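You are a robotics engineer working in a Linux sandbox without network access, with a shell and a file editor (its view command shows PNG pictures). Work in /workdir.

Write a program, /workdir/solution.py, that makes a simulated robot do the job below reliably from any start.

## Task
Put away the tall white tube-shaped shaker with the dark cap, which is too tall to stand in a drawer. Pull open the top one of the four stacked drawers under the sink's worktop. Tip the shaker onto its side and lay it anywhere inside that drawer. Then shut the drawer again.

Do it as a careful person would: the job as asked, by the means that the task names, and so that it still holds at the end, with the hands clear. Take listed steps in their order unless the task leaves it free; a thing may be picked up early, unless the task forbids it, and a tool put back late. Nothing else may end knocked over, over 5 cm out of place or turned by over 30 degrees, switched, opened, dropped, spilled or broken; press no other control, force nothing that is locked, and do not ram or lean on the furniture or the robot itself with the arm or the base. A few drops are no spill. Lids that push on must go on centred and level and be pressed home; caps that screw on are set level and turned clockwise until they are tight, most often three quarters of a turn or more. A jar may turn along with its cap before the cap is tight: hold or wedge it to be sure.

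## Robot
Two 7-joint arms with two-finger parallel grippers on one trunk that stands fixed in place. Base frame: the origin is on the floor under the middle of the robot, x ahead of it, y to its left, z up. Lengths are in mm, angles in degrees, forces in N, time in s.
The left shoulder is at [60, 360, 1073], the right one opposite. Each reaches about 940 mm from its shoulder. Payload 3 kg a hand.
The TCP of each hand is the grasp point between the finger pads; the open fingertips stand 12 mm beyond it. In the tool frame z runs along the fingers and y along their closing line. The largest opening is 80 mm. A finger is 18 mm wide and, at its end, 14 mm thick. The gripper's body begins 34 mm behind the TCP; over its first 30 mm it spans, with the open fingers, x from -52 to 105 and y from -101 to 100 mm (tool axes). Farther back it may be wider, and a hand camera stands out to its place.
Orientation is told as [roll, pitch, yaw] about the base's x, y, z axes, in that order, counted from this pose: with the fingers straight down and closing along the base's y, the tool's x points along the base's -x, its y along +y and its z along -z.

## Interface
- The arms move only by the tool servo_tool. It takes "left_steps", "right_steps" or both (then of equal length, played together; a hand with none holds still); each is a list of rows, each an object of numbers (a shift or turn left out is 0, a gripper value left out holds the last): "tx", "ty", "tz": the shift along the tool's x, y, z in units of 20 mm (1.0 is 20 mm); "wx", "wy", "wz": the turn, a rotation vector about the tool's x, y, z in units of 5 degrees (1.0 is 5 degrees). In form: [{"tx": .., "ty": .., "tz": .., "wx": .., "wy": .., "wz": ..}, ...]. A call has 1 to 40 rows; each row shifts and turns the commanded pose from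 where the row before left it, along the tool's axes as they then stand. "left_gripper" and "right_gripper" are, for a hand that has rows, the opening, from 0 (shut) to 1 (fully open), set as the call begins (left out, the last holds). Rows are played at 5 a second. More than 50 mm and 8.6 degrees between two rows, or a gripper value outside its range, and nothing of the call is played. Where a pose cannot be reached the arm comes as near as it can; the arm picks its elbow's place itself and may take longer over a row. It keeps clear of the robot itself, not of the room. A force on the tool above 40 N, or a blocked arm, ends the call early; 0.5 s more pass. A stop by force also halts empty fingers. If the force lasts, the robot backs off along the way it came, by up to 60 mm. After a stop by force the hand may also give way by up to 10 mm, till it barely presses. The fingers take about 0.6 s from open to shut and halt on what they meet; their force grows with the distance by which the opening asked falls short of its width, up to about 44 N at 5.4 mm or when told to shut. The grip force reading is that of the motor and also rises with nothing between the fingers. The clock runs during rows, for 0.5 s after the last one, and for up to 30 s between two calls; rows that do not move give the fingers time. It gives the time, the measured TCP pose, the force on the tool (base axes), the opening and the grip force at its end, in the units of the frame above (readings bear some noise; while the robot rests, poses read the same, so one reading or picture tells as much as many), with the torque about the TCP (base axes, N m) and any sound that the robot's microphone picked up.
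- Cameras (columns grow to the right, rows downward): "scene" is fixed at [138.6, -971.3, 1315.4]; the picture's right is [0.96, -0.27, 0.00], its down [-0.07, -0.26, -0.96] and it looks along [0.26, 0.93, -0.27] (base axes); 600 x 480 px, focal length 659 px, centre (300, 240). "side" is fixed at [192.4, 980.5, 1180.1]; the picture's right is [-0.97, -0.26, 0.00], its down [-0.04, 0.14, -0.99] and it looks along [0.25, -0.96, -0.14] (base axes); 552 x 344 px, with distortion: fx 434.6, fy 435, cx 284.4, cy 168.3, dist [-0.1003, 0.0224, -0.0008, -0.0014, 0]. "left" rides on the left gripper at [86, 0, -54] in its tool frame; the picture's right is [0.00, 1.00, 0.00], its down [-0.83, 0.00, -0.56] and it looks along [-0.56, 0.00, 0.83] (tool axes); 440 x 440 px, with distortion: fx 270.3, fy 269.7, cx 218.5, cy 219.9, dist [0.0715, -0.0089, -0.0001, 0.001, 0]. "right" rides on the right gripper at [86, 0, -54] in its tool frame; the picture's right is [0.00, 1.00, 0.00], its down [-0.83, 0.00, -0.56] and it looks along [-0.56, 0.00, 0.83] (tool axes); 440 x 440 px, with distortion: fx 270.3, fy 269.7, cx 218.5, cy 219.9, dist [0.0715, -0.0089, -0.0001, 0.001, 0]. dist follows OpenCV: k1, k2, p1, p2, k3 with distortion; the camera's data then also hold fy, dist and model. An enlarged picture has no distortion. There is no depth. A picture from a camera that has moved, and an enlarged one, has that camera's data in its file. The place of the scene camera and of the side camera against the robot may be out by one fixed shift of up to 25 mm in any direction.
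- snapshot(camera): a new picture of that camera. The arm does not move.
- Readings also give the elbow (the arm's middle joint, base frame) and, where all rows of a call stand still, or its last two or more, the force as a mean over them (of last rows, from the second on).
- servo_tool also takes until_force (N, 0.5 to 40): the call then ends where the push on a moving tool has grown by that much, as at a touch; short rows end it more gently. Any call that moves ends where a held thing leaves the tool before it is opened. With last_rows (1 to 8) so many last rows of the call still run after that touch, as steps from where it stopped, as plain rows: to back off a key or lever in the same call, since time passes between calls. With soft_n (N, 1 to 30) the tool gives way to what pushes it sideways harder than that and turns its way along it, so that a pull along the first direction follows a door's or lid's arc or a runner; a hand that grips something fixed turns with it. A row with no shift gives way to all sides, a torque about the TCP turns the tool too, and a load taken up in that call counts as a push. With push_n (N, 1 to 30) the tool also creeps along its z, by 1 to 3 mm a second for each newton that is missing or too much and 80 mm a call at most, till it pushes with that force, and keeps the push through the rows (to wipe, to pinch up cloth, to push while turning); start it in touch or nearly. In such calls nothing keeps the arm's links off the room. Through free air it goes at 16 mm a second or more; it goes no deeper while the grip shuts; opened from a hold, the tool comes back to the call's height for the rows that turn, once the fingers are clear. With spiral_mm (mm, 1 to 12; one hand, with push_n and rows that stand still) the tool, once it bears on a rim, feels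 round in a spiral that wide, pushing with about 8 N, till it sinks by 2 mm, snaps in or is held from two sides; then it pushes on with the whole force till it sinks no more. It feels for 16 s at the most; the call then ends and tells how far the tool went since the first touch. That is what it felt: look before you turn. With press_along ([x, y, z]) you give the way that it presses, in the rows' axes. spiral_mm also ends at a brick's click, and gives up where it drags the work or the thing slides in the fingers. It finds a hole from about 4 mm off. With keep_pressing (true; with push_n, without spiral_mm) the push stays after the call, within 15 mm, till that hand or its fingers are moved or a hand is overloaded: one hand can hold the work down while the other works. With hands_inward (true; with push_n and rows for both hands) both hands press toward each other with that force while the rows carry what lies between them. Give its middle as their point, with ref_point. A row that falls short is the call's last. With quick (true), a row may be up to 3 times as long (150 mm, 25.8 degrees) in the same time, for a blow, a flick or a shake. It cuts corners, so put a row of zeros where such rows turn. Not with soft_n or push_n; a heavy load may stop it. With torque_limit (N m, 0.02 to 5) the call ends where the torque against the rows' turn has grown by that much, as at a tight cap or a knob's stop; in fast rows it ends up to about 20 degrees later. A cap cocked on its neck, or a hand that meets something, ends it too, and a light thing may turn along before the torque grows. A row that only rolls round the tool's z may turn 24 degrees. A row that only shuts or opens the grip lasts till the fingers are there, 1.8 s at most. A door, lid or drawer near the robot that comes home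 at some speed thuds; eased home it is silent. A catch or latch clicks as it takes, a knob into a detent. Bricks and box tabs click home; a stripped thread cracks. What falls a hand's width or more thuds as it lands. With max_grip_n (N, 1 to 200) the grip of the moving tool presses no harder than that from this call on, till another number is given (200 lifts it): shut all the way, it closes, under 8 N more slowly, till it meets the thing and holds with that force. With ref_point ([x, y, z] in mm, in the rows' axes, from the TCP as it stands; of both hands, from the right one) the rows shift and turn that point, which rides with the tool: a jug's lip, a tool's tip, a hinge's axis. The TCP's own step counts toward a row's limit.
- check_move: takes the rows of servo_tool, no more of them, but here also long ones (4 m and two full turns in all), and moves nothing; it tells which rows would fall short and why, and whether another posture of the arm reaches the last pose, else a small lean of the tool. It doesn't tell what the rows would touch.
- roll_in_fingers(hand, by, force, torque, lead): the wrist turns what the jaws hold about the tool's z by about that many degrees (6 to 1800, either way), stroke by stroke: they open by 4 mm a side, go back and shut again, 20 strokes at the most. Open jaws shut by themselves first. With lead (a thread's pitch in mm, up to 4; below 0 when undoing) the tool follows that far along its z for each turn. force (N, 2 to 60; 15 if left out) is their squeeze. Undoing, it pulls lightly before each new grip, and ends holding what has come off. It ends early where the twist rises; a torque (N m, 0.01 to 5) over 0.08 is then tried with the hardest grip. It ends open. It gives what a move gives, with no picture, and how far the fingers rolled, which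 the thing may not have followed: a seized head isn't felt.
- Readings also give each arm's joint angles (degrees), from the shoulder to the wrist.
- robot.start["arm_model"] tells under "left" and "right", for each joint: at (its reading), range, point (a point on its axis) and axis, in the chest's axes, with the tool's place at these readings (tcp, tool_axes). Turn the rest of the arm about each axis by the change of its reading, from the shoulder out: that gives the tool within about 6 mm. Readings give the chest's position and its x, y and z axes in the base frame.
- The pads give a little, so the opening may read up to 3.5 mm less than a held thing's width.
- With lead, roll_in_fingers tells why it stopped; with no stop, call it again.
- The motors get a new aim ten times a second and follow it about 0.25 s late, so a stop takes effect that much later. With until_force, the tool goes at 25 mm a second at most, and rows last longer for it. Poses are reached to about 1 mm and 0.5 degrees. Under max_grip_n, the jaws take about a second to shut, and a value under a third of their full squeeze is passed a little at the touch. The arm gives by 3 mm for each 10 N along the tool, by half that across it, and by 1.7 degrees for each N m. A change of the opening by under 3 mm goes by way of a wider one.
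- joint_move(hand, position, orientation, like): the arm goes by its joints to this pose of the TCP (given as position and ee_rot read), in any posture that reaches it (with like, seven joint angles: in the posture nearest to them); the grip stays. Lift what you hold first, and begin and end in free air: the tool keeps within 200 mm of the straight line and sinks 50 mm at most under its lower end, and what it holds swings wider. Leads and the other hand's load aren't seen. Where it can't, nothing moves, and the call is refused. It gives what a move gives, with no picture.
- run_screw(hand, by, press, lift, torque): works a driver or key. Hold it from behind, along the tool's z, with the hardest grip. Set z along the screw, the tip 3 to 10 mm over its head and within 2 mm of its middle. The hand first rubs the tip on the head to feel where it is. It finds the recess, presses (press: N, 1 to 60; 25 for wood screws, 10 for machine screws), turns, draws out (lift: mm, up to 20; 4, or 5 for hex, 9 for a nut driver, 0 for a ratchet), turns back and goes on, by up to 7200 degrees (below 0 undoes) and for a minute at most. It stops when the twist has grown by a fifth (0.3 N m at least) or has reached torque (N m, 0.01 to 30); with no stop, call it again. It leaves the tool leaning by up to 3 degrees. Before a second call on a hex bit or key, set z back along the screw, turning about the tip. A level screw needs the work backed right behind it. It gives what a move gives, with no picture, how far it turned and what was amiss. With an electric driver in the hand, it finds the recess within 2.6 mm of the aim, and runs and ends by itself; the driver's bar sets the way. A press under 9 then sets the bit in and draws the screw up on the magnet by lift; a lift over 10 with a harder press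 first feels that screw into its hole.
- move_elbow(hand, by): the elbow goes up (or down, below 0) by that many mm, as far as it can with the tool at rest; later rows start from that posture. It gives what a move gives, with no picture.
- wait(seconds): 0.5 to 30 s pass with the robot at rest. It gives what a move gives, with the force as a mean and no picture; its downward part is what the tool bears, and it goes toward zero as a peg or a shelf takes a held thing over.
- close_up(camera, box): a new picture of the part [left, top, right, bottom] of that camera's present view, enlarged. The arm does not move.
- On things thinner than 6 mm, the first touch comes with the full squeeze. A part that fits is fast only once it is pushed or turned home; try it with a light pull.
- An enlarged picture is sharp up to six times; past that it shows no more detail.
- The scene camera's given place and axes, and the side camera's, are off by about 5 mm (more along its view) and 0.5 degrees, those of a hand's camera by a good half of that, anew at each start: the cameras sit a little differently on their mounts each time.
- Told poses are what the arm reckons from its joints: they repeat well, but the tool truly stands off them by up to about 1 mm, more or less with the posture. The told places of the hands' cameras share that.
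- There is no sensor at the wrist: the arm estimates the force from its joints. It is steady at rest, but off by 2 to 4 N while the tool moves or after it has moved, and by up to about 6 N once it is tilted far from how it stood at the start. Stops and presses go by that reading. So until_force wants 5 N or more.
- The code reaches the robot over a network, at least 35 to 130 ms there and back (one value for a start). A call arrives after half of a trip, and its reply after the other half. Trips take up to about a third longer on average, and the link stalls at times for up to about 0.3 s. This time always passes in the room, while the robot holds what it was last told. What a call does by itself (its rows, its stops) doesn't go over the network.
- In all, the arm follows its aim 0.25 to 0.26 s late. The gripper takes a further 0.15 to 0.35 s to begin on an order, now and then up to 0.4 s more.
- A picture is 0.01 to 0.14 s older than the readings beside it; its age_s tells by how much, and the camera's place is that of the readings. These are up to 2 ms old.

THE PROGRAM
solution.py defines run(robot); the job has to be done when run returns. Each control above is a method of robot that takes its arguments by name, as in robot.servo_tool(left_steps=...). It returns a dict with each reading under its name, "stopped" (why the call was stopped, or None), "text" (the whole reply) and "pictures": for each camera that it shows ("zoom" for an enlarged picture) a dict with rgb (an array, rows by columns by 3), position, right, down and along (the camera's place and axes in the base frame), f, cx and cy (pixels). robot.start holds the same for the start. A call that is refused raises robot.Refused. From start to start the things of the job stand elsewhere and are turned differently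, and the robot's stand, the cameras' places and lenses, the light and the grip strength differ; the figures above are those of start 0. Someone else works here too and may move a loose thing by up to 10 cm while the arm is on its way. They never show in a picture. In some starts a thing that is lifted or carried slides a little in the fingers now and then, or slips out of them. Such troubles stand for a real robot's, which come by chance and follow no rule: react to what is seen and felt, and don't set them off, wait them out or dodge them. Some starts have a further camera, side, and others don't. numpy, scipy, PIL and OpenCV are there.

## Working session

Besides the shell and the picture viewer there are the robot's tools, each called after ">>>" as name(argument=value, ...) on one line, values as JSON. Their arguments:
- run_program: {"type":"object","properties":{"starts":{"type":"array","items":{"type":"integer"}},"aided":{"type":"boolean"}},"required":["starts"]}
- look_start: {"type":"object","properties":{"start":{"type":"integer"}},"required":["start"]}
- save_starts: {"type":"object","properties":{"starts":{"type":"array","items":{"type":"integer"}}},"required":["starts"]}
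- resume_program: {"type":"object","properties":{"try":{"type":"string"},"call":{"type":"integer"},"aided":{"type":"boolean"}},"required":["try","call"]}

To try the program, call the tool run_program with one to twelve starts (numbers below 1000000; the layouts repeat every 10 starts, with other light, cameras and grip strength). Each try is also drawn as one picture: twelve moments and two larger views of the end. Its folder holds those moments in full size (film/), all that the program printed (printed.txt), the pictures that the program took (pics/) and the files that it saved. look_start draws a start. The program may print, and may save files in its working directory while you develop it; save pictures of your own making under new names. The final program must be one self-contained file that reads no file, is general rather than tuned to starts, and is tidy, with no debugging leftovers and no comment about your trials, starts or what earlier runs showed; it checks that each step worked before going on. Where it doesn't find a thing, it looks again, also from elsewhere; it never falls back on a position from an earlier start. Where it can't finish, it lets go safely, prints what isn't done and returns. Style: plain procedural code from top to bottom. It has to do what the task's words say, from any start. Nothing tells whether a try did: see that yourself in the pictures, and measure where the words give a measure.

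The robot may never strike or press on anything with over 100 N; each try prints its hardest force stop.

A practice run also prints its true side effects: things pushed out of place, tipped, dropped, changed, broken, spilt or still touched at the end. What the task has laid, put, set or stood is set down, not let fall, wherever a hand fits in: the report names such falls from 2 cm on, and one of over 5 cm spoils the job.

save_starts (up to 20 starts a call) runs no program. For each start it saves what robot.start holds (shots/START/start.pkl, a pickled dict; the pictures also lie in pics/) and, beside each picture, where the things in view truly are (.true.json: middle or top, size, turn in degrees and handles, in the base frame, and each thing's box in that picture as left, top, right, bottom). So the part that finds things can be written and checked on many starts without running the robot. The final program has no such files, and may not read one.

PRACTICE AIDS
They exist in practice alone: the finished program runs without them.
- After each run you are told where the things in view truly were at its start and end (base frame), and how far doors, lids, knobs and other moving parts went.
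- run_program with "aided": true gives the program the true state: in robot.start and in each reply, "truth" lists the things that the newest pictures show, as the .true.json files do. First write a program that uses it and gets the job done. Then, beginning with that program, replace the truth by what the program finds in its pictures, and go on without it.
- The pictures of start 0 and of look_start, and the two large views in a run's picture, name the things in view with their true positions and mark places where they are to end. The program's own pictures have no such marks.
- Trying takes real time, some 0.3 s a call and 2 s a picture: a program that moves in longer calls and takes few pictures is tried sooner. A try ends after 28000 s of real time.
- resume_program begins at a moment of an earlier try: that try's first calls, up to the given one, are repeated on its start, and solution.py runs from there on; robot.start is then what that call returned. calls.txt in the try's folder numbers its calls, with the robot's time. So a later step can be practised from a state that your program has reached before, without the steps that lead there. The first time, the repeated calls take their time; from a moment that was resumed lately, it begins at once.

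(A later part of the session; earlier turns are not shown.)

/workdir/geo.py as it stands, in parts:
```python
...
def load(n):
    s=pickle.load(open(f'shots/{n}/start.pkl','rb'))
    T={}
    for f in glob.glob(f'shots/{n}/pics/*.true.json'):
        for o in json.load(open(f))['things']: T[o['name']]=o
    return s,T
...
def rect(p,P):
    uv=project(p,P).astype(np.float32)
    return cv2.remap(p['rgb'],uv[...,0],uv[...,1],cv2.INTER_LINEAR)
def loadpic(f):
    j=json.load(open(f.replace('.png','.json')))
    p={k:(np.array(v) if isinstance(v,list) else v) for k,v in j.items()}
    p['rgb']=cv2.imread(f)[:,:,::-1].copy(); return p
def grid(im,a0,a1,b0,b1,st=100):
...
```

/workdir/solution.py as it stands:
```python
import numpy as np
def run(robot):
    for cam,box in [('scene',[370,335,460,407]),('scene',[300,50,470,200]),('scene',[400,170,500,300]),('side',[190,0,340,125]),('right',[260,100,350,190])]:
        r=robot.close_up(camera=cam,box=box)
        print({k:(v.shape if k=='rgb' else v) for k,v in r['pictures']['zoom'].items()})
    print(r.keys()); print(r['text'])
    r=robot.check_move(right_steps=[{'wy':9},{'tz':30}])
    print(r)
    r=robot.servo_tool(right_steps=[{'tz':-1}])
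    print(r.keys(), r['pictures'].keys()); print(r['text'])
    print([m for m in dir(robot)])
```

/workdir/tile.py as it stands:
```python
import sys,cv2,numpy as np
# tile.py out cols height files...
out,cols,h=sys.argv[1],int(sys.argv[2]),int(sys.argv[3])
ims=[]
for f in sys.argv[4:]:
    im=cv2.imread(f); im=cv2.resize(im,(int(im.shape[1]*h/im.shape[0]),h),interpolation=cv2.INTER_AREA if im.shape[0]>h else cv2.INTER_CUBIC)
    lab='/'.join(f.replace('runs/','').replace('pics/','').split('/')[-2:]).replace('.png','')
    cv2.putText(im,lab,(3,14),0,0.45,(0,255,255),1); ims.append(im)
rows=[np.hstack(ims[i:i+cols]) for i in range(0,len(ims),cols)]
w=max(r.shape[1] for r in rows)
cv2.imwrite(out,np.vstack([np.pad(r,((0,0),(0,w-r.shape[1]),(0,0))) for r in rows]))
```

View /workdir/v/a.png

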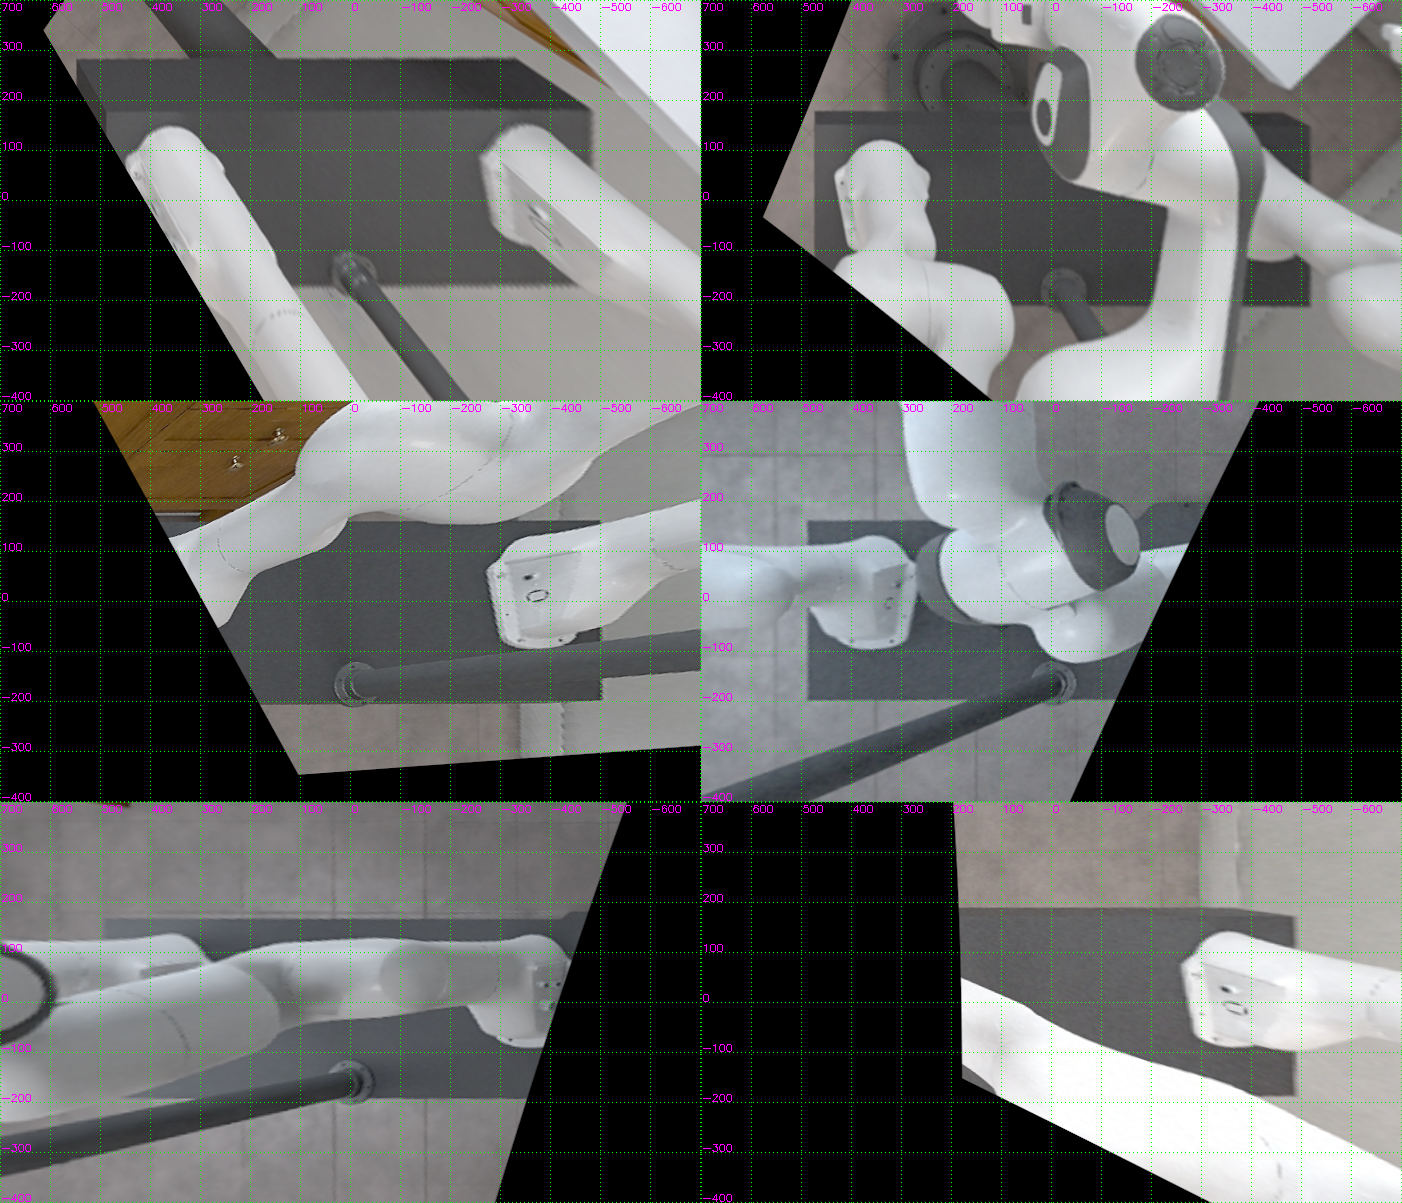

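```bash
cd /workdir; cat > core0.py <<'E'
import numpy as np, cv2, pickle
from scipy.spatial.transform import Rotation as Rot
DOWN=np.diag([-1.,1,-1])
def unit(v):
    v=np.asarray(v,float); return v/np.linalg.norm(v,axis=-1,keepdims=True)
def tool_pose(r,h):
    return np.array(r[h+'_position'],float), Rot.from_euler('xyz',r[h+'_ee_rot'],degrees=True).as_matrix()@DOWN
def euler(R):
    return [float(a) for a in Rot.from_matrix(R@DOWN).as_euler('xyz',degrees=True)]
def read_arm(start,h):
    m=start['arm_model'][h]; c=np.array(start['chest position'])
    return dict(at=np.array(m['at']),lo=np.array(m['range'])[:,0],hi=np.array(m['range'])[:,1],point=np.array(m['point'])+c,axis=unit(m['axis']),tcp=np.array(m['tcp'])+c,R=Rot.from_matrix(np.array(m['tool_axes']).T).as_matrix())
def links(arm,q):
    q=np.radians(np.atleast_2d(q)-arm['at']); n=len(q)
    R=np.tile(np.eye(3),(n,1,1)); t=np.zeros((n,3)); Rs=[];ts=[]
    for i in range(7):
        a=arm['axis'][i];p=arm['point'][i]; K=np.cross(np.eye(3),a)
        Ri=np.eye(3)+np.sin(q[:,i])[:,None,None]*K+(1-np.cos(q[:,i]))[:,None,None]*(K@K)
        Rn=R@Ri; t=t+R@p-Rn@p; R=Rn; Rs.append(R); ts.append(t)
    return np.stack(Rs,1),np.stack(ts,1)
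def fk(arm,q):
    R,t=links(arm,q); p=R[:,6]@arm['tcp']+t[:,6]
    ax=np.einsum('nkij,kj->nki',R,arm['axis']); pt=np.einsum('nkij,kj->nki',R,arm['point'])+t
    J=np.concatenate([np.cross(ax,p[:,None]-pt)/300,ax],2).transpose(0,2,1)
    return p,R[:,6]@arm['R'],J
def ik(arm,p,R,q,iters=40):
    q=np.array(np.atleast_2d(q),float)
    for k in range(iters):
        pp,RR,J=fk(arm,q)
        e=np.concatenate([(p-pp)/300,Rot.from_matrix(R@RR.transpose(0,2,1)).as_rotvec()],1)
        dq=(J.transpose(0,2,1)@np.linalg.solve(J@J.transpose(0,2,1)+1e-3*np.eye(6),e[...,None]))[...,0]
        dq*=np.minimum(1,0.5/(np.abs(dq).max(1,keepdims=True)+1e-9))
        q=np.clip(q+np.degrees(dq),arm['lo']+3,arm['hi']-3)
    return q,np.linalg.norm(e,axis=1)*300
def rows_to(p0,R0,p1,R1,mm=30,deg=6):
    w=Rot.from_matrix(R0.T@R1).as_rotvec()
    n=int(max(1,np.ceil(np.linalg.norm(p1-p0)/mm),np.ceil(np.degrees(np.linalg.norm(w))/deg)))
    rows=[]
    for i in range(n):
        R=R0@Rot.from_rotvec(w*i/n).as_matrix(); t=R.T@(p1-p0)/n/20; a=np.degrees(w)/n/5
        rows.append(dict(zip(['tx','ty','tz','wx','wy','wz'],map(float,[*t,*a]))))
    return rows
def servo(robot,r,h,p,R,mm=30,deg=6,grip=None,**kw):
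    rows=rows_to(*tool_pose(r,h),np.array(p,float),R,mm,deg)
    for i in range(0,len(rows),40):
        a={h+'_steps':rows[i:i+40]}
        if grip is not None: a[h+'_gripper']=grip
        r=robot.servo_tool(**a,**kw)
        if r['stopped']: break
    return r
def orient(yaw,pitch,roll=0):
    # pitch: degrees below level
    return Rot.from_euler('ZY',[yaw,pitch-90],degrees=True).as_matrix()@DOWN@Rot.from_euler('z',roll,degrees=True).as_matrix()
def show(tag,r,h):
    print(tag,'t',r['time'],r[h+'_position'],r[h+'_ee_rot'],'q',r[h+'_joint angles'],'F',r[h+'_ft_force'],'M',r[h+'_moment'],'gap',r[h+'_finger_gap'],r[h+'_gripper_force'],r['stopped'],[l for l in r['text'].split('\n') if not l.startswith(('left_','right_','chest','time','left joints','right joints'))])
E
cat > e.py <<'E'
def run(robot):
    r=robot.start; h='right'; arm=read_arm(r,h)
    def go(tag,p,R,**kw):
        nonlocal r
        p0,R0=tool_pose(r,h); q=np.array(r[h+'_joint angles'])
        w=Rot.from_matrix(R0.T@R).as_rotvec()
        for s in np.linspace(0,1,21)[1:]:
            q,e=ik(arm,p0+(np.array(p)-p0)*s,R0@Rot.from_rotvec(w*s).as_matrix(),q,4)
        r=servo(robot,r,h,p,R,**kw); show(tag,r,h); print('    minnorm',q[0].round(1),'fk err',(fk(arm,r[h+'_joint angles'])[0][0]-r[h+'_position']).round(1))
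    r=servo(robot,r,'left',[400,400,1250],DOWN)
    go('a',[430,-100,1000],orient(0,60))
    go('b',[450,-29,880],orient(0,35))
    go('c',[500,-29,862],orient(0,35))
    robot.snapshot(camera='right'); robot.close_up(camera='right',box=[150,150,290,290])
    go('d',[560,-29,820],orient(0,35))
    robot.snapshot(camera='right')
    go('e',[597,-29,796],orient(0,35),mm=10)
    robot.close_up(camera='scene',box=[300,270,480,420])
    go('f',[597,-29,796],orient(0,35),grip=0)
    go('f2',[597,-29,796],orient(0,35),grip=0)
    robot.close_up(camera='scene',box=[350,320,460,410]); robot.snapshot(camera='right')
    for x in (540,440,340,290):
        go('g',[x,-29,796],orient(0,35),mm=10); print(r.get('truth'))
    for c in ('scene','side'): robot.snapshot(camera=c)
    r=servo(robot,r,'left',[520,100,1100],DOWN); robot.snapshot(camera='left')
    r=servo(robot,r,'left',[450,150,1000],orient(-60,90)); robot.snapshot(camera='left')
    r=servo(robot,r,'left',[450,150,900],orient(0,90)); robot.snapshot(camera='left')
    r=servo(robot,r,'left',[450,150,740],orient(0,90),until_force=8,grip=0); show('floor',r,'left')
    for c in ('scene','side','left'): robot.snapshot(camera=c)
E
cat core0.py e.py > solution.py
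```

```text
(no output)
```

>>> run_program(starts=[0], aided=true)

```text
start 0: the program ran to its end; ended at 36 s after 30 calls; force stops 2, the hardest at 40 N; side effects: sink u3 drawer4 is still touched; picture: runs/003_start0/film.png
truly, at the start (base frame, mm): top sink unit drawer middle [825.0, -29.0, 778.0], slid to 0.0 (shut 0.0, open 475.0); garlic powder shaker middle [731.0, 117.0, 994.0], turned 116.0 degrees; garlic shaker flip lid middle [732.0, 118.0, 1084.0], turned to -0.0 degrees (shut 0.0, open 135.0); garlic shaker cap middle [731.0, 117.0, 1071.0], turned 116.0 degrees; lid middle [800.0, -43.0, 993.0], turned 90.0 degrees; mustard jar middle [800.0, -43.0, 953.0], turned 90.0 degrees
truly, at the end (base frame, mm): top sink unit drawer middle [521.0, -29.0, 778.0], slid to 304.7 (shut 0.0, open 475.0); garlic powder shaker middle [731.0, 117.0, 994.0], turned 116.0 degrees; top sink unit drawer inside top [586.0, -29.0, 760.0], turned -90.0 degrees; garlic shaker cap middle [731.0, 117.0, 1071.0], turned 116.0 degrees; garlic shaker flip lid middle [732.0, 118.0, 1084.0], turned to -0.0 degrees (shut 0.0, open 135.0); mustard jar middle [800.0, -43.0, 953.0], turned 90.0 degrees; lid middle [800.0, -43.0, 993.0], turned 90.0 degrees; second sink unit drawer middle [825.0, -29.0, 634.0], slid to 0.0 (shut 0.0, open 475.0)
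truly, parts that move: top sink unit drawer slides from 0 (shut) to 475 (open) mm: 0 at the start, 0 to 304.8 on the way, 304.7 at the end; garlic shaker flip lid turns from 0 (shut) to 135 (open) degrees: -0 at the start, -0 to -0 on the way, -0 at the end; second sink unit drawer slides from 0 (shut) to 475 (open) mm: 0 at the start, 0 to 0 on the way, 0 at the end; third sink unit drawer slides from 0 (shut) to 475 (open) mm: 0 at the start, 0 to 0 on the way, 0 at the end
tre': [825.0, -29.0, 634.0], 'handles': [[594.0, -29.0, 652.0]], 'moves': 'slides', 'axis': [-1.0, 0.0, 0.0], 'now': 0.0, 'shut_open': [0.0, 475.0]}, {'name': 'garlic shaker cap', 'centre': [731.0, 117.0, 1071.0], 'size': [52.0, 52.0, 22.0], 'yaw': 116.0, 'tilt': 0, 'foot_top_z': [1060.0, 1082.0]}, {'name': 'garlic shaker flip lid', 'centre': [732.0, 118.0, 1084.0], 'handles': [[754.0, 128.0, 1084.0]], 'moves': 'turns', 'axis': [0.43, -0.9, 0.0], 'pivot': [709.0, 107.0, 1083.0], 'now': -0.0, 'shut_open': [0.0, 135.0]}]
g t 19.6 [340.4, -28.4, 796.2] [0.0, -55.1, 0.0] q [-37.5, -67.7, 120.3, 156.9, 2.1, -11.9, 99.6] F [3.1, 1.7, -1.7] M [0.04, 0.04, 0.02] gap 34.2 44.0 None ['stops so far: 2, the hardest at 40 N']
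    minnorm [-37.4 -67.7 120.1 157.    1.1 -12.  100.4] fk err [0.1 0.1 0. ]
[{'name': 'top sink unit drawer', 'centre': [572.0, -29.0, 778.0], 'handles': [[340.0, -29.0, 796.0]], 'moves': 'slides', 'axis': [-1.0, 0.0, 0.0], 'now': 253.6, 'shut_open': [0.0, 475.0]}, {'name': 'garlic powder shaker', 'centre': [731.0, 117.0, 994.0], 'size': [54.0, 54.0, 168.0], 'yaw': 116.0, 'tilt': 0, 'foot_top_z': [910.0, 1078.0]}, {'name': 'top sink unit drawer inside', 'top': [637.0, -29.0, 760.0], 'size': [513.0, 486.0], 'yaw': -90.0}]
g t 21.4 [289.7, -28.4, 796.5] [0.0, -55.2, 0.0] q [-26.8, -65.4, 120.9, 159.9, 5.1, -5.2, 102.2] F [1.4, 5.2, -0.8] M [-0.31, 0.04, -0.33] gap 34.2 44.5 None ['stops so far: 2, the hardest at 40 N']
    minnorm [-27.1 -65.1 120.8 159.9   4.5  -5.4 102.5] fk err [ 0.4 -0.6 -0. ]
[{'name': 'top sink unit drawer', 'centre': [521.0, -29.0, 778.0], 'handles': [[290.0, -29.0, 796.0]], 'moves': 'slides', 'axis': [-1.0, 0.0, 0.0], 'now': 304.4, 'shut_open': [0.0, 475.0]}, {'name': 'garlic powder shaker', 'centre': [731.0, 117.0, 994.0], 'size': [54.0, 54.0, 168.0], 'yaw': 116.0, 'tilt': 0, 'foot_top_z': [910.0, 1078.0]}, {'name': 'top sink unit drawer inside', 'top': [587.0, -29.0, 760.0], 'size': [513.0, 486.0], 'yaw': -90.0}]
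floor t 35.3 [450.2, 150.3, 801.6] [0.5, -0.1, 0.1] q [15.0, 16.6, 11.1, 147.0, -12.7, 17.1, 37.9] F [0.5, 0.1, -1.1] M [0.05, 0.04, 0.08] gap 0.0 34.0 stopped in row 4 (left hand): the force on the tool changed by as much as was asked; the commanded pose now lies on the row's line, as far along as the tool got ['stops so far: 2, the hardest at 40 N', "stopped in row 4 (left hand): the force on the tool changed by as much as was asked; the commanded pose now lies on the row's line, as far along as the tool got"]
```

```bash
cd /workdir; grep -v '^\[{' runs/003_start0/printed.txt | cut -c1-420; cat runs/003_start0/calls.txt | tr '\n' ';'; ls runs/003_start0/pics/*png; python3 tile.py v/a.png 4 400 $(ls runs/003_start0/pics/*png | grep -v 000_)
```

```text
a t 3.8 [429.8, -99.9, 999.8] [-0.2, -30.2, 0.1] q [0.9, -21.9, 37.3, 158.0, -19.6, 16.7, 56.6] F [0.8, -0.5, 0.3] M [0.08, 0.11, 0.07] gap 80.1 0.0 None []
    minnorm [  1.6 -21.9  36.6 158.  -19.3  16.8  56.2] fk err [ 0.4 -0.2 -0.5]
b t 5.5 [449.6, -28.9, 880.8] [0.1, -54.7, -0.1] q [-52.6, -61.5, 103.8, 151.3, -22.3, -16.8, 98.6] F [-0.8, -2.3, -1.6] M [0.01, -0.14, 0.14] gap 80.1 0.1 None []
    minnorm [-52.4 -62.7 103.1 151.  -25.4 -17.1 101.8] fk err [ 0.1 -0.1 -0.5]
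c t 6.5 [500.3, -29.1, 861.2] [-0.1, -54.8, 0.0] q [-64.0, -65.4, 108.0, 144.0, -21.8, -20.5, 97.6] F [0.2, -0.8, -0.7] M [-0.16, 0.08, 0.05] gap 80.1 0.2 None []
    minnorm [-63.7 -65.7 107.7 144.1 -22.2 -20.6  98.3] fk err [ 0.  -0.2 -0.5]
d t 7.9 [559.7, -28.8, 820.6] [-0.2, -55.3, 0.2] q [-76.3, -72.7, 113.3, 133.2, -19.2, -23.3, 97.7] F [-0.4, -1.2, -1.5] M [-0.08, -0.06, 0.14] gap 80.1 0.1 None []
    minnorm [-76.5 -72.6 113.2 133.1 -20.2 -23.4  98.5] fk err [ 0.4 -0.1 -0. ]
e t 9.5 [585.6, -28.6, 804.1] [0.4, -55.4, -0.3] q [-81.8, -74.0, 116.8, 128.5, -13.2, -23.6, 92.0] F [-0.7, -1.2, -1.4] M [-0.02, -0.14, 0.16] gap 80.1 0.1 stopped in row 5 (right hand): the force on the tool passed its limit at 40 N (the readings are from after the stop); the commanded pose is now the measured one ['stops so far: 1, the hardest at 40 N', 'stopped in row 5 (right hand): the force on the tool passed 
    minnorm [-83.6 -76.2 115.7 125.6 -18.9 -23.6  97.8] fk err [-0.3  0.9 -0.1]
f t 10.7 [589.4, -27.5, 801.2] [0.7, -57.3, -0.5] q [-81.0, -77.2, 116.4, 127.9, -10.7, -24.1, 92.8] F [-0.1, -1.9, -1.9] M [0.04, -0.05, 0.13] gap 57.1 5.9 stopped in row 1 (right hand): the force on the tool passed its limit at 40 N (the readings are from after the stop); the commanded pose is now the measured one ['stops so far: 2, the hardest at 40 N', 'stopped in row 1 (right hand): the force on the tool passed 
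    minnorm [-84.3 -74.7 117.6 126.1 -13.7 -23.3  91.8] fk err [-0.4 -0.3 -0.1]
f2 t 12.1 [594.3, -28.6, 796.1] [0.2, -55.7, -0.1] q [-83.4, -75.6, 117.4, 126.5, -12.6, -23.5, 92.0] F [-7.3, -1.7, -0.1] M [-0.24, -0.17, 0.56] gap 34.2 44.2 None ['stops so far: 2, the hardest at 40 N']
    minnorm [-84.3 -74.7 117.6 126.1 -13.6 -23.3  91.7] fk err [ 0.3 -0.4 -0.6]
g t 14.0 [542.2, -28.6, 796.3] [0.3, -54.3, -0.2] q [-75.6, -72.9, 117.7, 134.5, -11.0, -23.6, 92.4] F [1.3, 2.9, -1.3] M [0.15, -0.34, 0.1] gap 34.2 44.4 None ['stops so far: 2, the hardest at 40 N']
    minnorm [-74.6 -74.1 117.3 134.9 -10.7 -23.7  93.4] fk err [-0.3  1.1  0. ]
g t 16.8 [440.3, -28.7, 796.5] [0.2, -54.6, -0.2] q [-57.4, -71.0, 118.6, 147.8, -4.4, -20.7, 95.2] F [3.5, 3.5, -2.1] M [0.01, -0.35, 0.29] gap 34.2 44.3 None ['stops so far: 2, the hardest at 40 N']
    minnorm [-56.8 -71.9 118.3 147.8  -5.2 -20.7  96.6] fk err [ 0.1 -0.  -0.2]
g t 19.6 [340.4, -28.4, 796.2] [0.0, -55.1, 0.0] q [-37.5, -67.7, 120.3, 156.9, 2.1, -11.9, 99.6] F [3.1, 1.7, -1.7] M [0.04, 0.04, 0.02] gap 34.2 44.0 None ['stops so far: 2, the hardest at 40 N']
    minnorm [-37.4 -67.7 120.1 157.    1.1 -12.  100.4] fk err [0.1 0.1 0. ]
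g t 21.4 [289.7, -28.4, 796.5] [0.0, -55.2, 0.0] q [-26.8, -65.4, 120.9, 159.9, 5.1, -5.2, 102.2] F [1.4, 5.2, -0.8] M [-0.31, 0.04, -0.33] gap 34.2 44.5 None ['stops so far: 2, the hardest at 40 N']
    minnorm [-27.1 -65.1 120.8 159.9   4.5  -5.4 102.5] fk err [ 0.4 -0.6 -0. ]
floor t 35.3 [450.2, 150.3, 801.6] [0.5, -0.1, 0.1] q [15.0, 16.6, 11.1, 147.0, -12.7, 17.1, 37.9] F [0.5, 0.1, -1.1] M [0.05, 0.04, 0.08] gap 0.0 34.0 stopped in row 4 (left hand): the force on the tool changed by as much as was asked; the commanded pose now lies on the row's line, as far along as the tool got ['stops so far: 2, the hardest at 40 N', "stopped in row 4 (left hand): the force on the tool changed by as
1 1.8 s servo_tool;2 3.8 s servo_tool;3 5.5 s servo_tool;4 6.5 s servo_tool;5 6.6 s snapshot;6 6.7 s close_up;7 7.9 s servo_tool;8 7.9 s snapshot;9 9.5 s servo_tool;10 9.6 s close_up;11 10.7 s servo_tool;12 12.1 s servo_tool;13 12.2 s close_up;14 12.2 s snapshot;15 14.0 s servo_tool;16 16.8 s servo_tool;17 19.6 s servo_tool;18 21.4 s servo_tool;19 21.5 s snapshot;20 21.6 s snapshot;21 24.6 s servo_tool;22 24.6 s snapshot;23 27.4 s servo_tool;24 27.5 s snapshot;25 30.2 s servo_tool;26 30.3 s snapshot;27 35.3 s servo_tool;28 35.3 s snapshot;29 35.4 s snapshot;30 35.5 s snapshot;runs/003_start0/pics/000_left.png
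runs/003_start0/pics/000_right.png
runs/003_start0/pics/000_scene.png
runs/003_start0/pics/000_side.png
runs/003_start0/pics/006_right.png
runs/003_start0/pics/007_zoom.png
runs/003_start0/pics/009_right.png
runs/003_start0/pics/011_zoom.png
runs/003_start0/pics/015_zoom.png
runs/003_start0/pics/016_right.png
runs/003_start0/pics/022_scene.png
runs/003_start0/pics/023_side.png
runs/003_start0/pics/025_left.png
runs/003_start0/pics/028_left.png
runs/003_start0/pics/030_left.png
runs/003_start0/pics/033_scene.png
runs/003_start0/pics/034_side.png
runs/003_start0/pics/035_left.png
```

View /workdir/v/a.png

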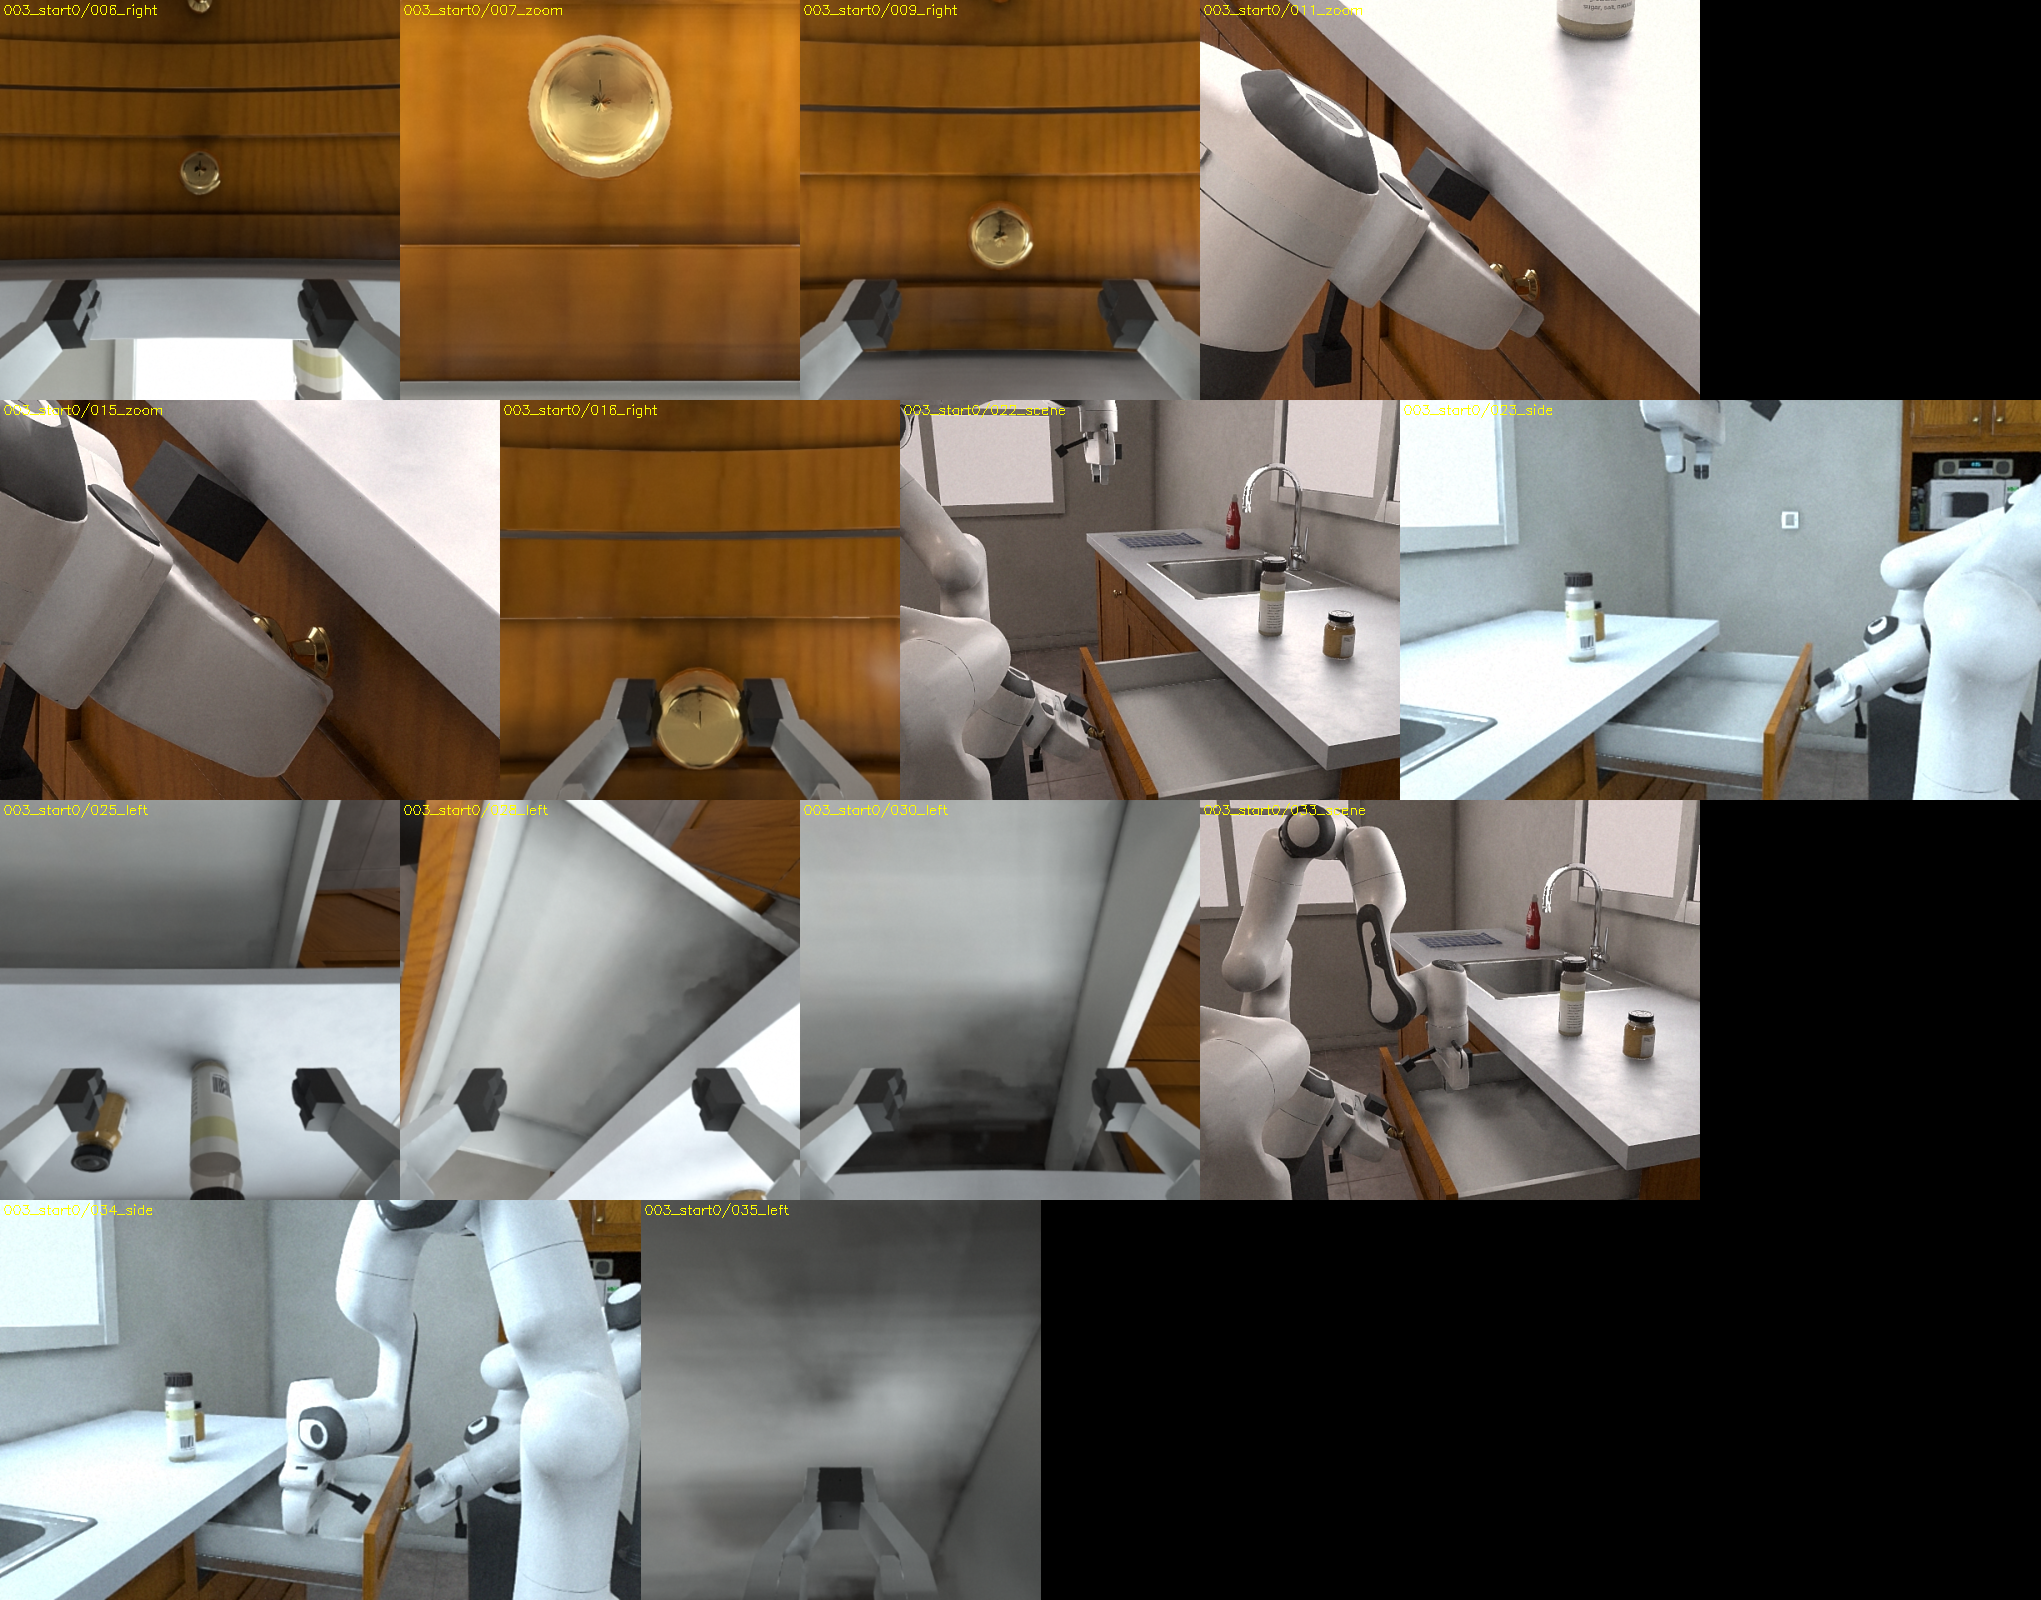

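```bash
cd /workdir; cat >> core0.py <<'E'
CAM=np.array([86,0,-54.]); CAMR=np.array([[0,1,0],[-.8268,0,-.5625],[-.5625,0,.8268]]).T
def look_pose(eye,target,spin):
    z=unit(np.array(target,float)-eye); x=unit(np.cross(z,[0.001,0,1])); C=np.array([x,np.cross(z,x),z]).T@Rot.from_euler('z',spin,degrees=True).as_matrix()
    R=C@CAMR.T; return np.array(eye)-R@CAM,R
def jmove(robot,h,p,R,like=None):
    kw={} if like is None else dict(like=[float(a) for a in like])
    return robot.joint_move(hand=h,position=[float(a) for a in p],orientation=euler(R),**kw)
E
cat > e.py <<'E'
def run(robot):
    r=robot.start
    r=servo(robot,r,'right',[450,-200,1200],DOWN)
    p,R=look_pose(np.array([450,250,1260.]),[450,-200,1260],180)
    r=jmove(robot,'left',p,R); show('j',r,'left')
    for yaw in (0,90,-90):
        r=servo(robot,r,'right',[450,-200,1200],orient(yaw,90)); show('r',r,'right')
        z=robot.close_up(camera='left',box=[130,130,310,310])
        pickle.dump((z['pictures']['zoom'],tool_pose(r,'right')),open(f'hand{yaw}.pkl','wb'))
    r=servo(robot,r,'right',[450,-200,1200],DOWN)
    p,R=look_pose(np.array([330,100,1000.]),[200,0,740],180)
    r=jmove(robot,'left',[400,150,1100],orient(180,90)); show('j',r,'left')
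    robot.snapshot(camera='left')
    r=servo(robot,r,'left',[330,100,950],orient(180,90)); show('j',r,'left')
    robot.snapshot(camera='left')
E
cat core0.py e.py > solution.py
```

```text
(no output)
```

>>> run_program(starts=[6])

```text
start 6: the program ran to its end; ended at 25 s after 13 calls; force stops 0; side effects: none; picture: runs/004_start6/film.png
truly, at the start (base frame, mm): top sink unit drawer middle [1075.0, -129.0, 778.0], slid to 0.0 (shut 0.0, open 475.0); garlic powder shaker middle [898.0, 24.0, 994.0], turned -22.0 degrees; garlic shaker flip lid middle [898.0, 23.0, 1084.0], turned to -0.0 degrees (shut 0.0, open 135.0); garlic shaker cap middle [898.0, 24.0, 1071.0], turned -22.0 degrees
truly, at the end (base frame, mm): top sink unit drawer middle [1075.0, -129.0, 778.0], slid to 0.0 (shut 0.0, open 475.0); garlic powder shaker middle [898.0, 24.0, 994.0], turned -22.0 degrees
truly, parts that move: top sink unit drawer slides from 0 (shut) to 475 (open) mm: 0 at the start, 0 to 0 on the way, 0 at the end; garlic shaker flip lid turns from 0 (shut) to 135 (open) degrees: -0 at the start, -0 to -0 on the way, -0 at the end
j t 5.1 [450.1, 156.5, 1301.0] [-0.3, -55.8, -89.7] q [68.6, -47.1, -41.7, 131.4, 20.9, 57.4, -67.7] F [2.3, -0.1, 2.3] M [0.04, 0.03, -0.25] gap 80.1 0.1 None []
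r t 6.0 [450.0, -200.1, 1199.7] [0.0, 0.0, 0.1] q [8.2, -25.6, 11.5, 125.3, 5.0, 79.9, 17.6] F [0.6, 0.3, -0.3] M [0.0, 0.19, 0.04] gap 80.1 0.0 None []
r t 9.7 [449.7, -199.7, 1199.9] [0.0, 0.1, 89.8] q [23.6, -25.0, -1.0, 125.2, -0.5, 79.8, -67.0] F [0.6, 0.1, -0.2] M [0.16, 0.09, -0.11] gap 80.1 0.1 None []
r t 16.4 [450.2, -200.0, 1200.2] [0.2, 0.2, -90.1] q [-8.2, -28.1, 24.4, 125.1, 11.6, 80.8, 101.8] F [-0.7, 0.9, -1.8] M [-0.02, 0.06, 0.0] gap 80.1 0.2 None []
j t 22.6 [399.8, 150.2, 1100.0] [0.0, 0.0, 179.8] q [83.5, -39.7, -44.3, 140.5, -28.0, 72.4, -124.4] F [-0.2, -0.9, 1.6] M [0.06, -0.07, 0.02] gap 80.1 0.0 None []
j t 24.5 [330.1, 100.0, 949.7] [0.0, 0.0, -179.9] q [89.8, -26.7, -49.3, 157.4, -29.1, 44.6, -114.7] F [0.3, 1.1, 1.1] M [-0.15, -0.04, 0.09] gap 80.1 0.1 None []
```

```bash
cd /workdir; ls runs/004_start6 runs/004_start6/pics; cat > t1.py <<'E'
from geo import *
out=[]
for yaw,ax in ((0,0),(90,1)):
    p,(t,R)=pickle.load(open(glob.glob(f'runs/004_start6/**/hand{yaw}.pkl',recursive=True)[0],'rb'))
    A,Z=np.meshgrid(np.linspace(-130,130,781),np.linspace(-220,30,751))
    L=np.zeros(A.shape+(3,)); L[...,ax]=A; L[...,2]=Z
    im=rect(p,L@R.T+t); im=(255*(im/255.)**0.7).astype(np.uint8)
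    out.append(grid(im,-130,130,-220,30,20))
p=loadpic(sorted(glob.glob('runs/004_start6/pics/*left.png'))[-1])
Y,X=np.meshgrid(np.linspace(200,0,401),np.linspace(300,-75,751))
out.append(grid((255*(rect(p,np.stack([X,Y,0*X+740],-1))/255)**.6).astype(np.uint8),200,0,300,-75,20))
cv2.imwrite('v/a.png',np.hstack(out)[:,:,::-1])
E
python3 t1.py
```

```text
runs/004_start6:
calls.txt
film
film.png
hand-90.pkl
hand0.pkl
hand90.pkl
pics
printed.txt
solution.py

runs/004_start6/pics:
000_left.json
000_left.png
000_right.json
000_right.png
000_scene.json
000_scene.png
000_side.json
000_side.png
005_zoom.json
005_zoom.png
007_zoom.json
007_zoom.png
010_zoom.json
010_zoom.png
014_left.json
014_left.png
016_left.json
016_left.png
```

View /workdir/v/a.png

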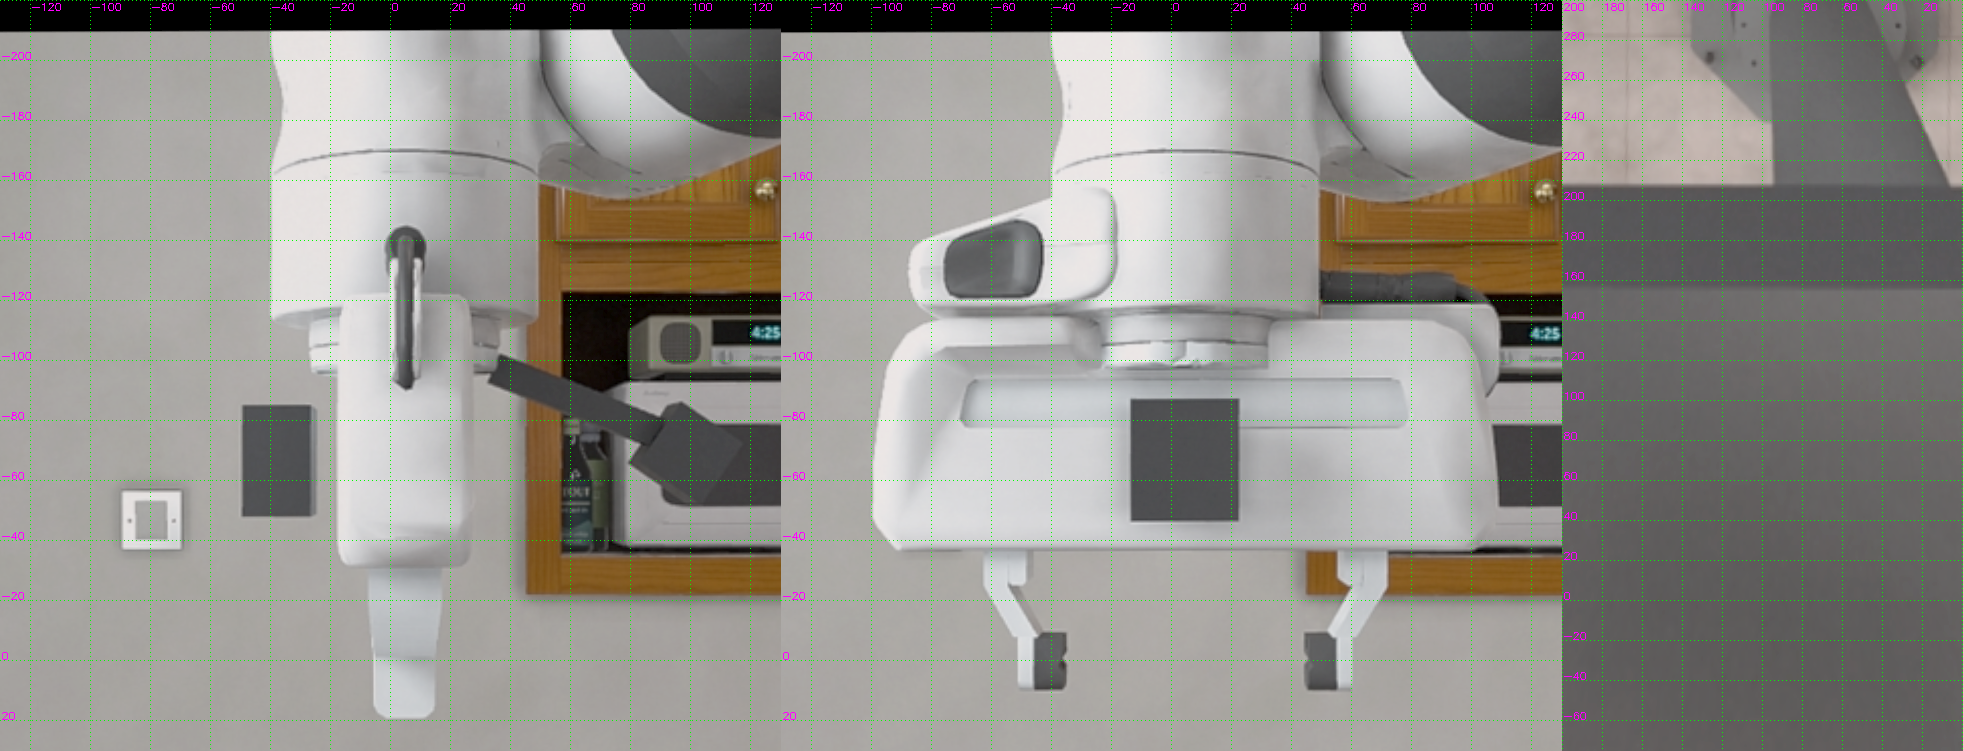

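```bash
cd /workdir; cat > t1.py <<'E'
from geo import *
o=np.array([594-304.7,-29,0])
out=[]
p=loadpic('runs/003_start0/pics/028_left.png')
for z in (760,836,866):
    V,U=np.meshgrid(np.linspace(320,-320,641),np.linspace(300,-20,321))
    out.append(grid(rect(p,np.stack([U,V,0*U+z],-1)+o),320,-320,300,-20,40))
top=np.hstack(out); out=[]
p=loadpic('runs/003_start0/pics/025_left.png')
for z in (760,836,870):
    V,U=np.meshgrid(np.linspace(400,80,641),np.linspace(300,140,321))
    out.append(grid(rect(p,np.stack([U,V,0*U+z],-1)+o),400,80,300,140,20))
mid=np.hstack(out); out=[]
for f,v in (('023_side',272),('022_scene',256),('023_side',-256)):
    p=loadpic(f'runs/003_start0/pics/{f}.png')
    U,Z=np.meshgrid(np.linspace(-20,300,641),np.linspace(900,700,401))
    out.append(grid(rect(p,np.stack([U,0*U+v,Z],-1)+o),-20,300,900,700,20))
cv2.imwrite('v/a.png',np.vstack([top,mid,np.hstack(out)])[:,:,::-1])
E
python3 t1.py
```

```text
(no output)
```

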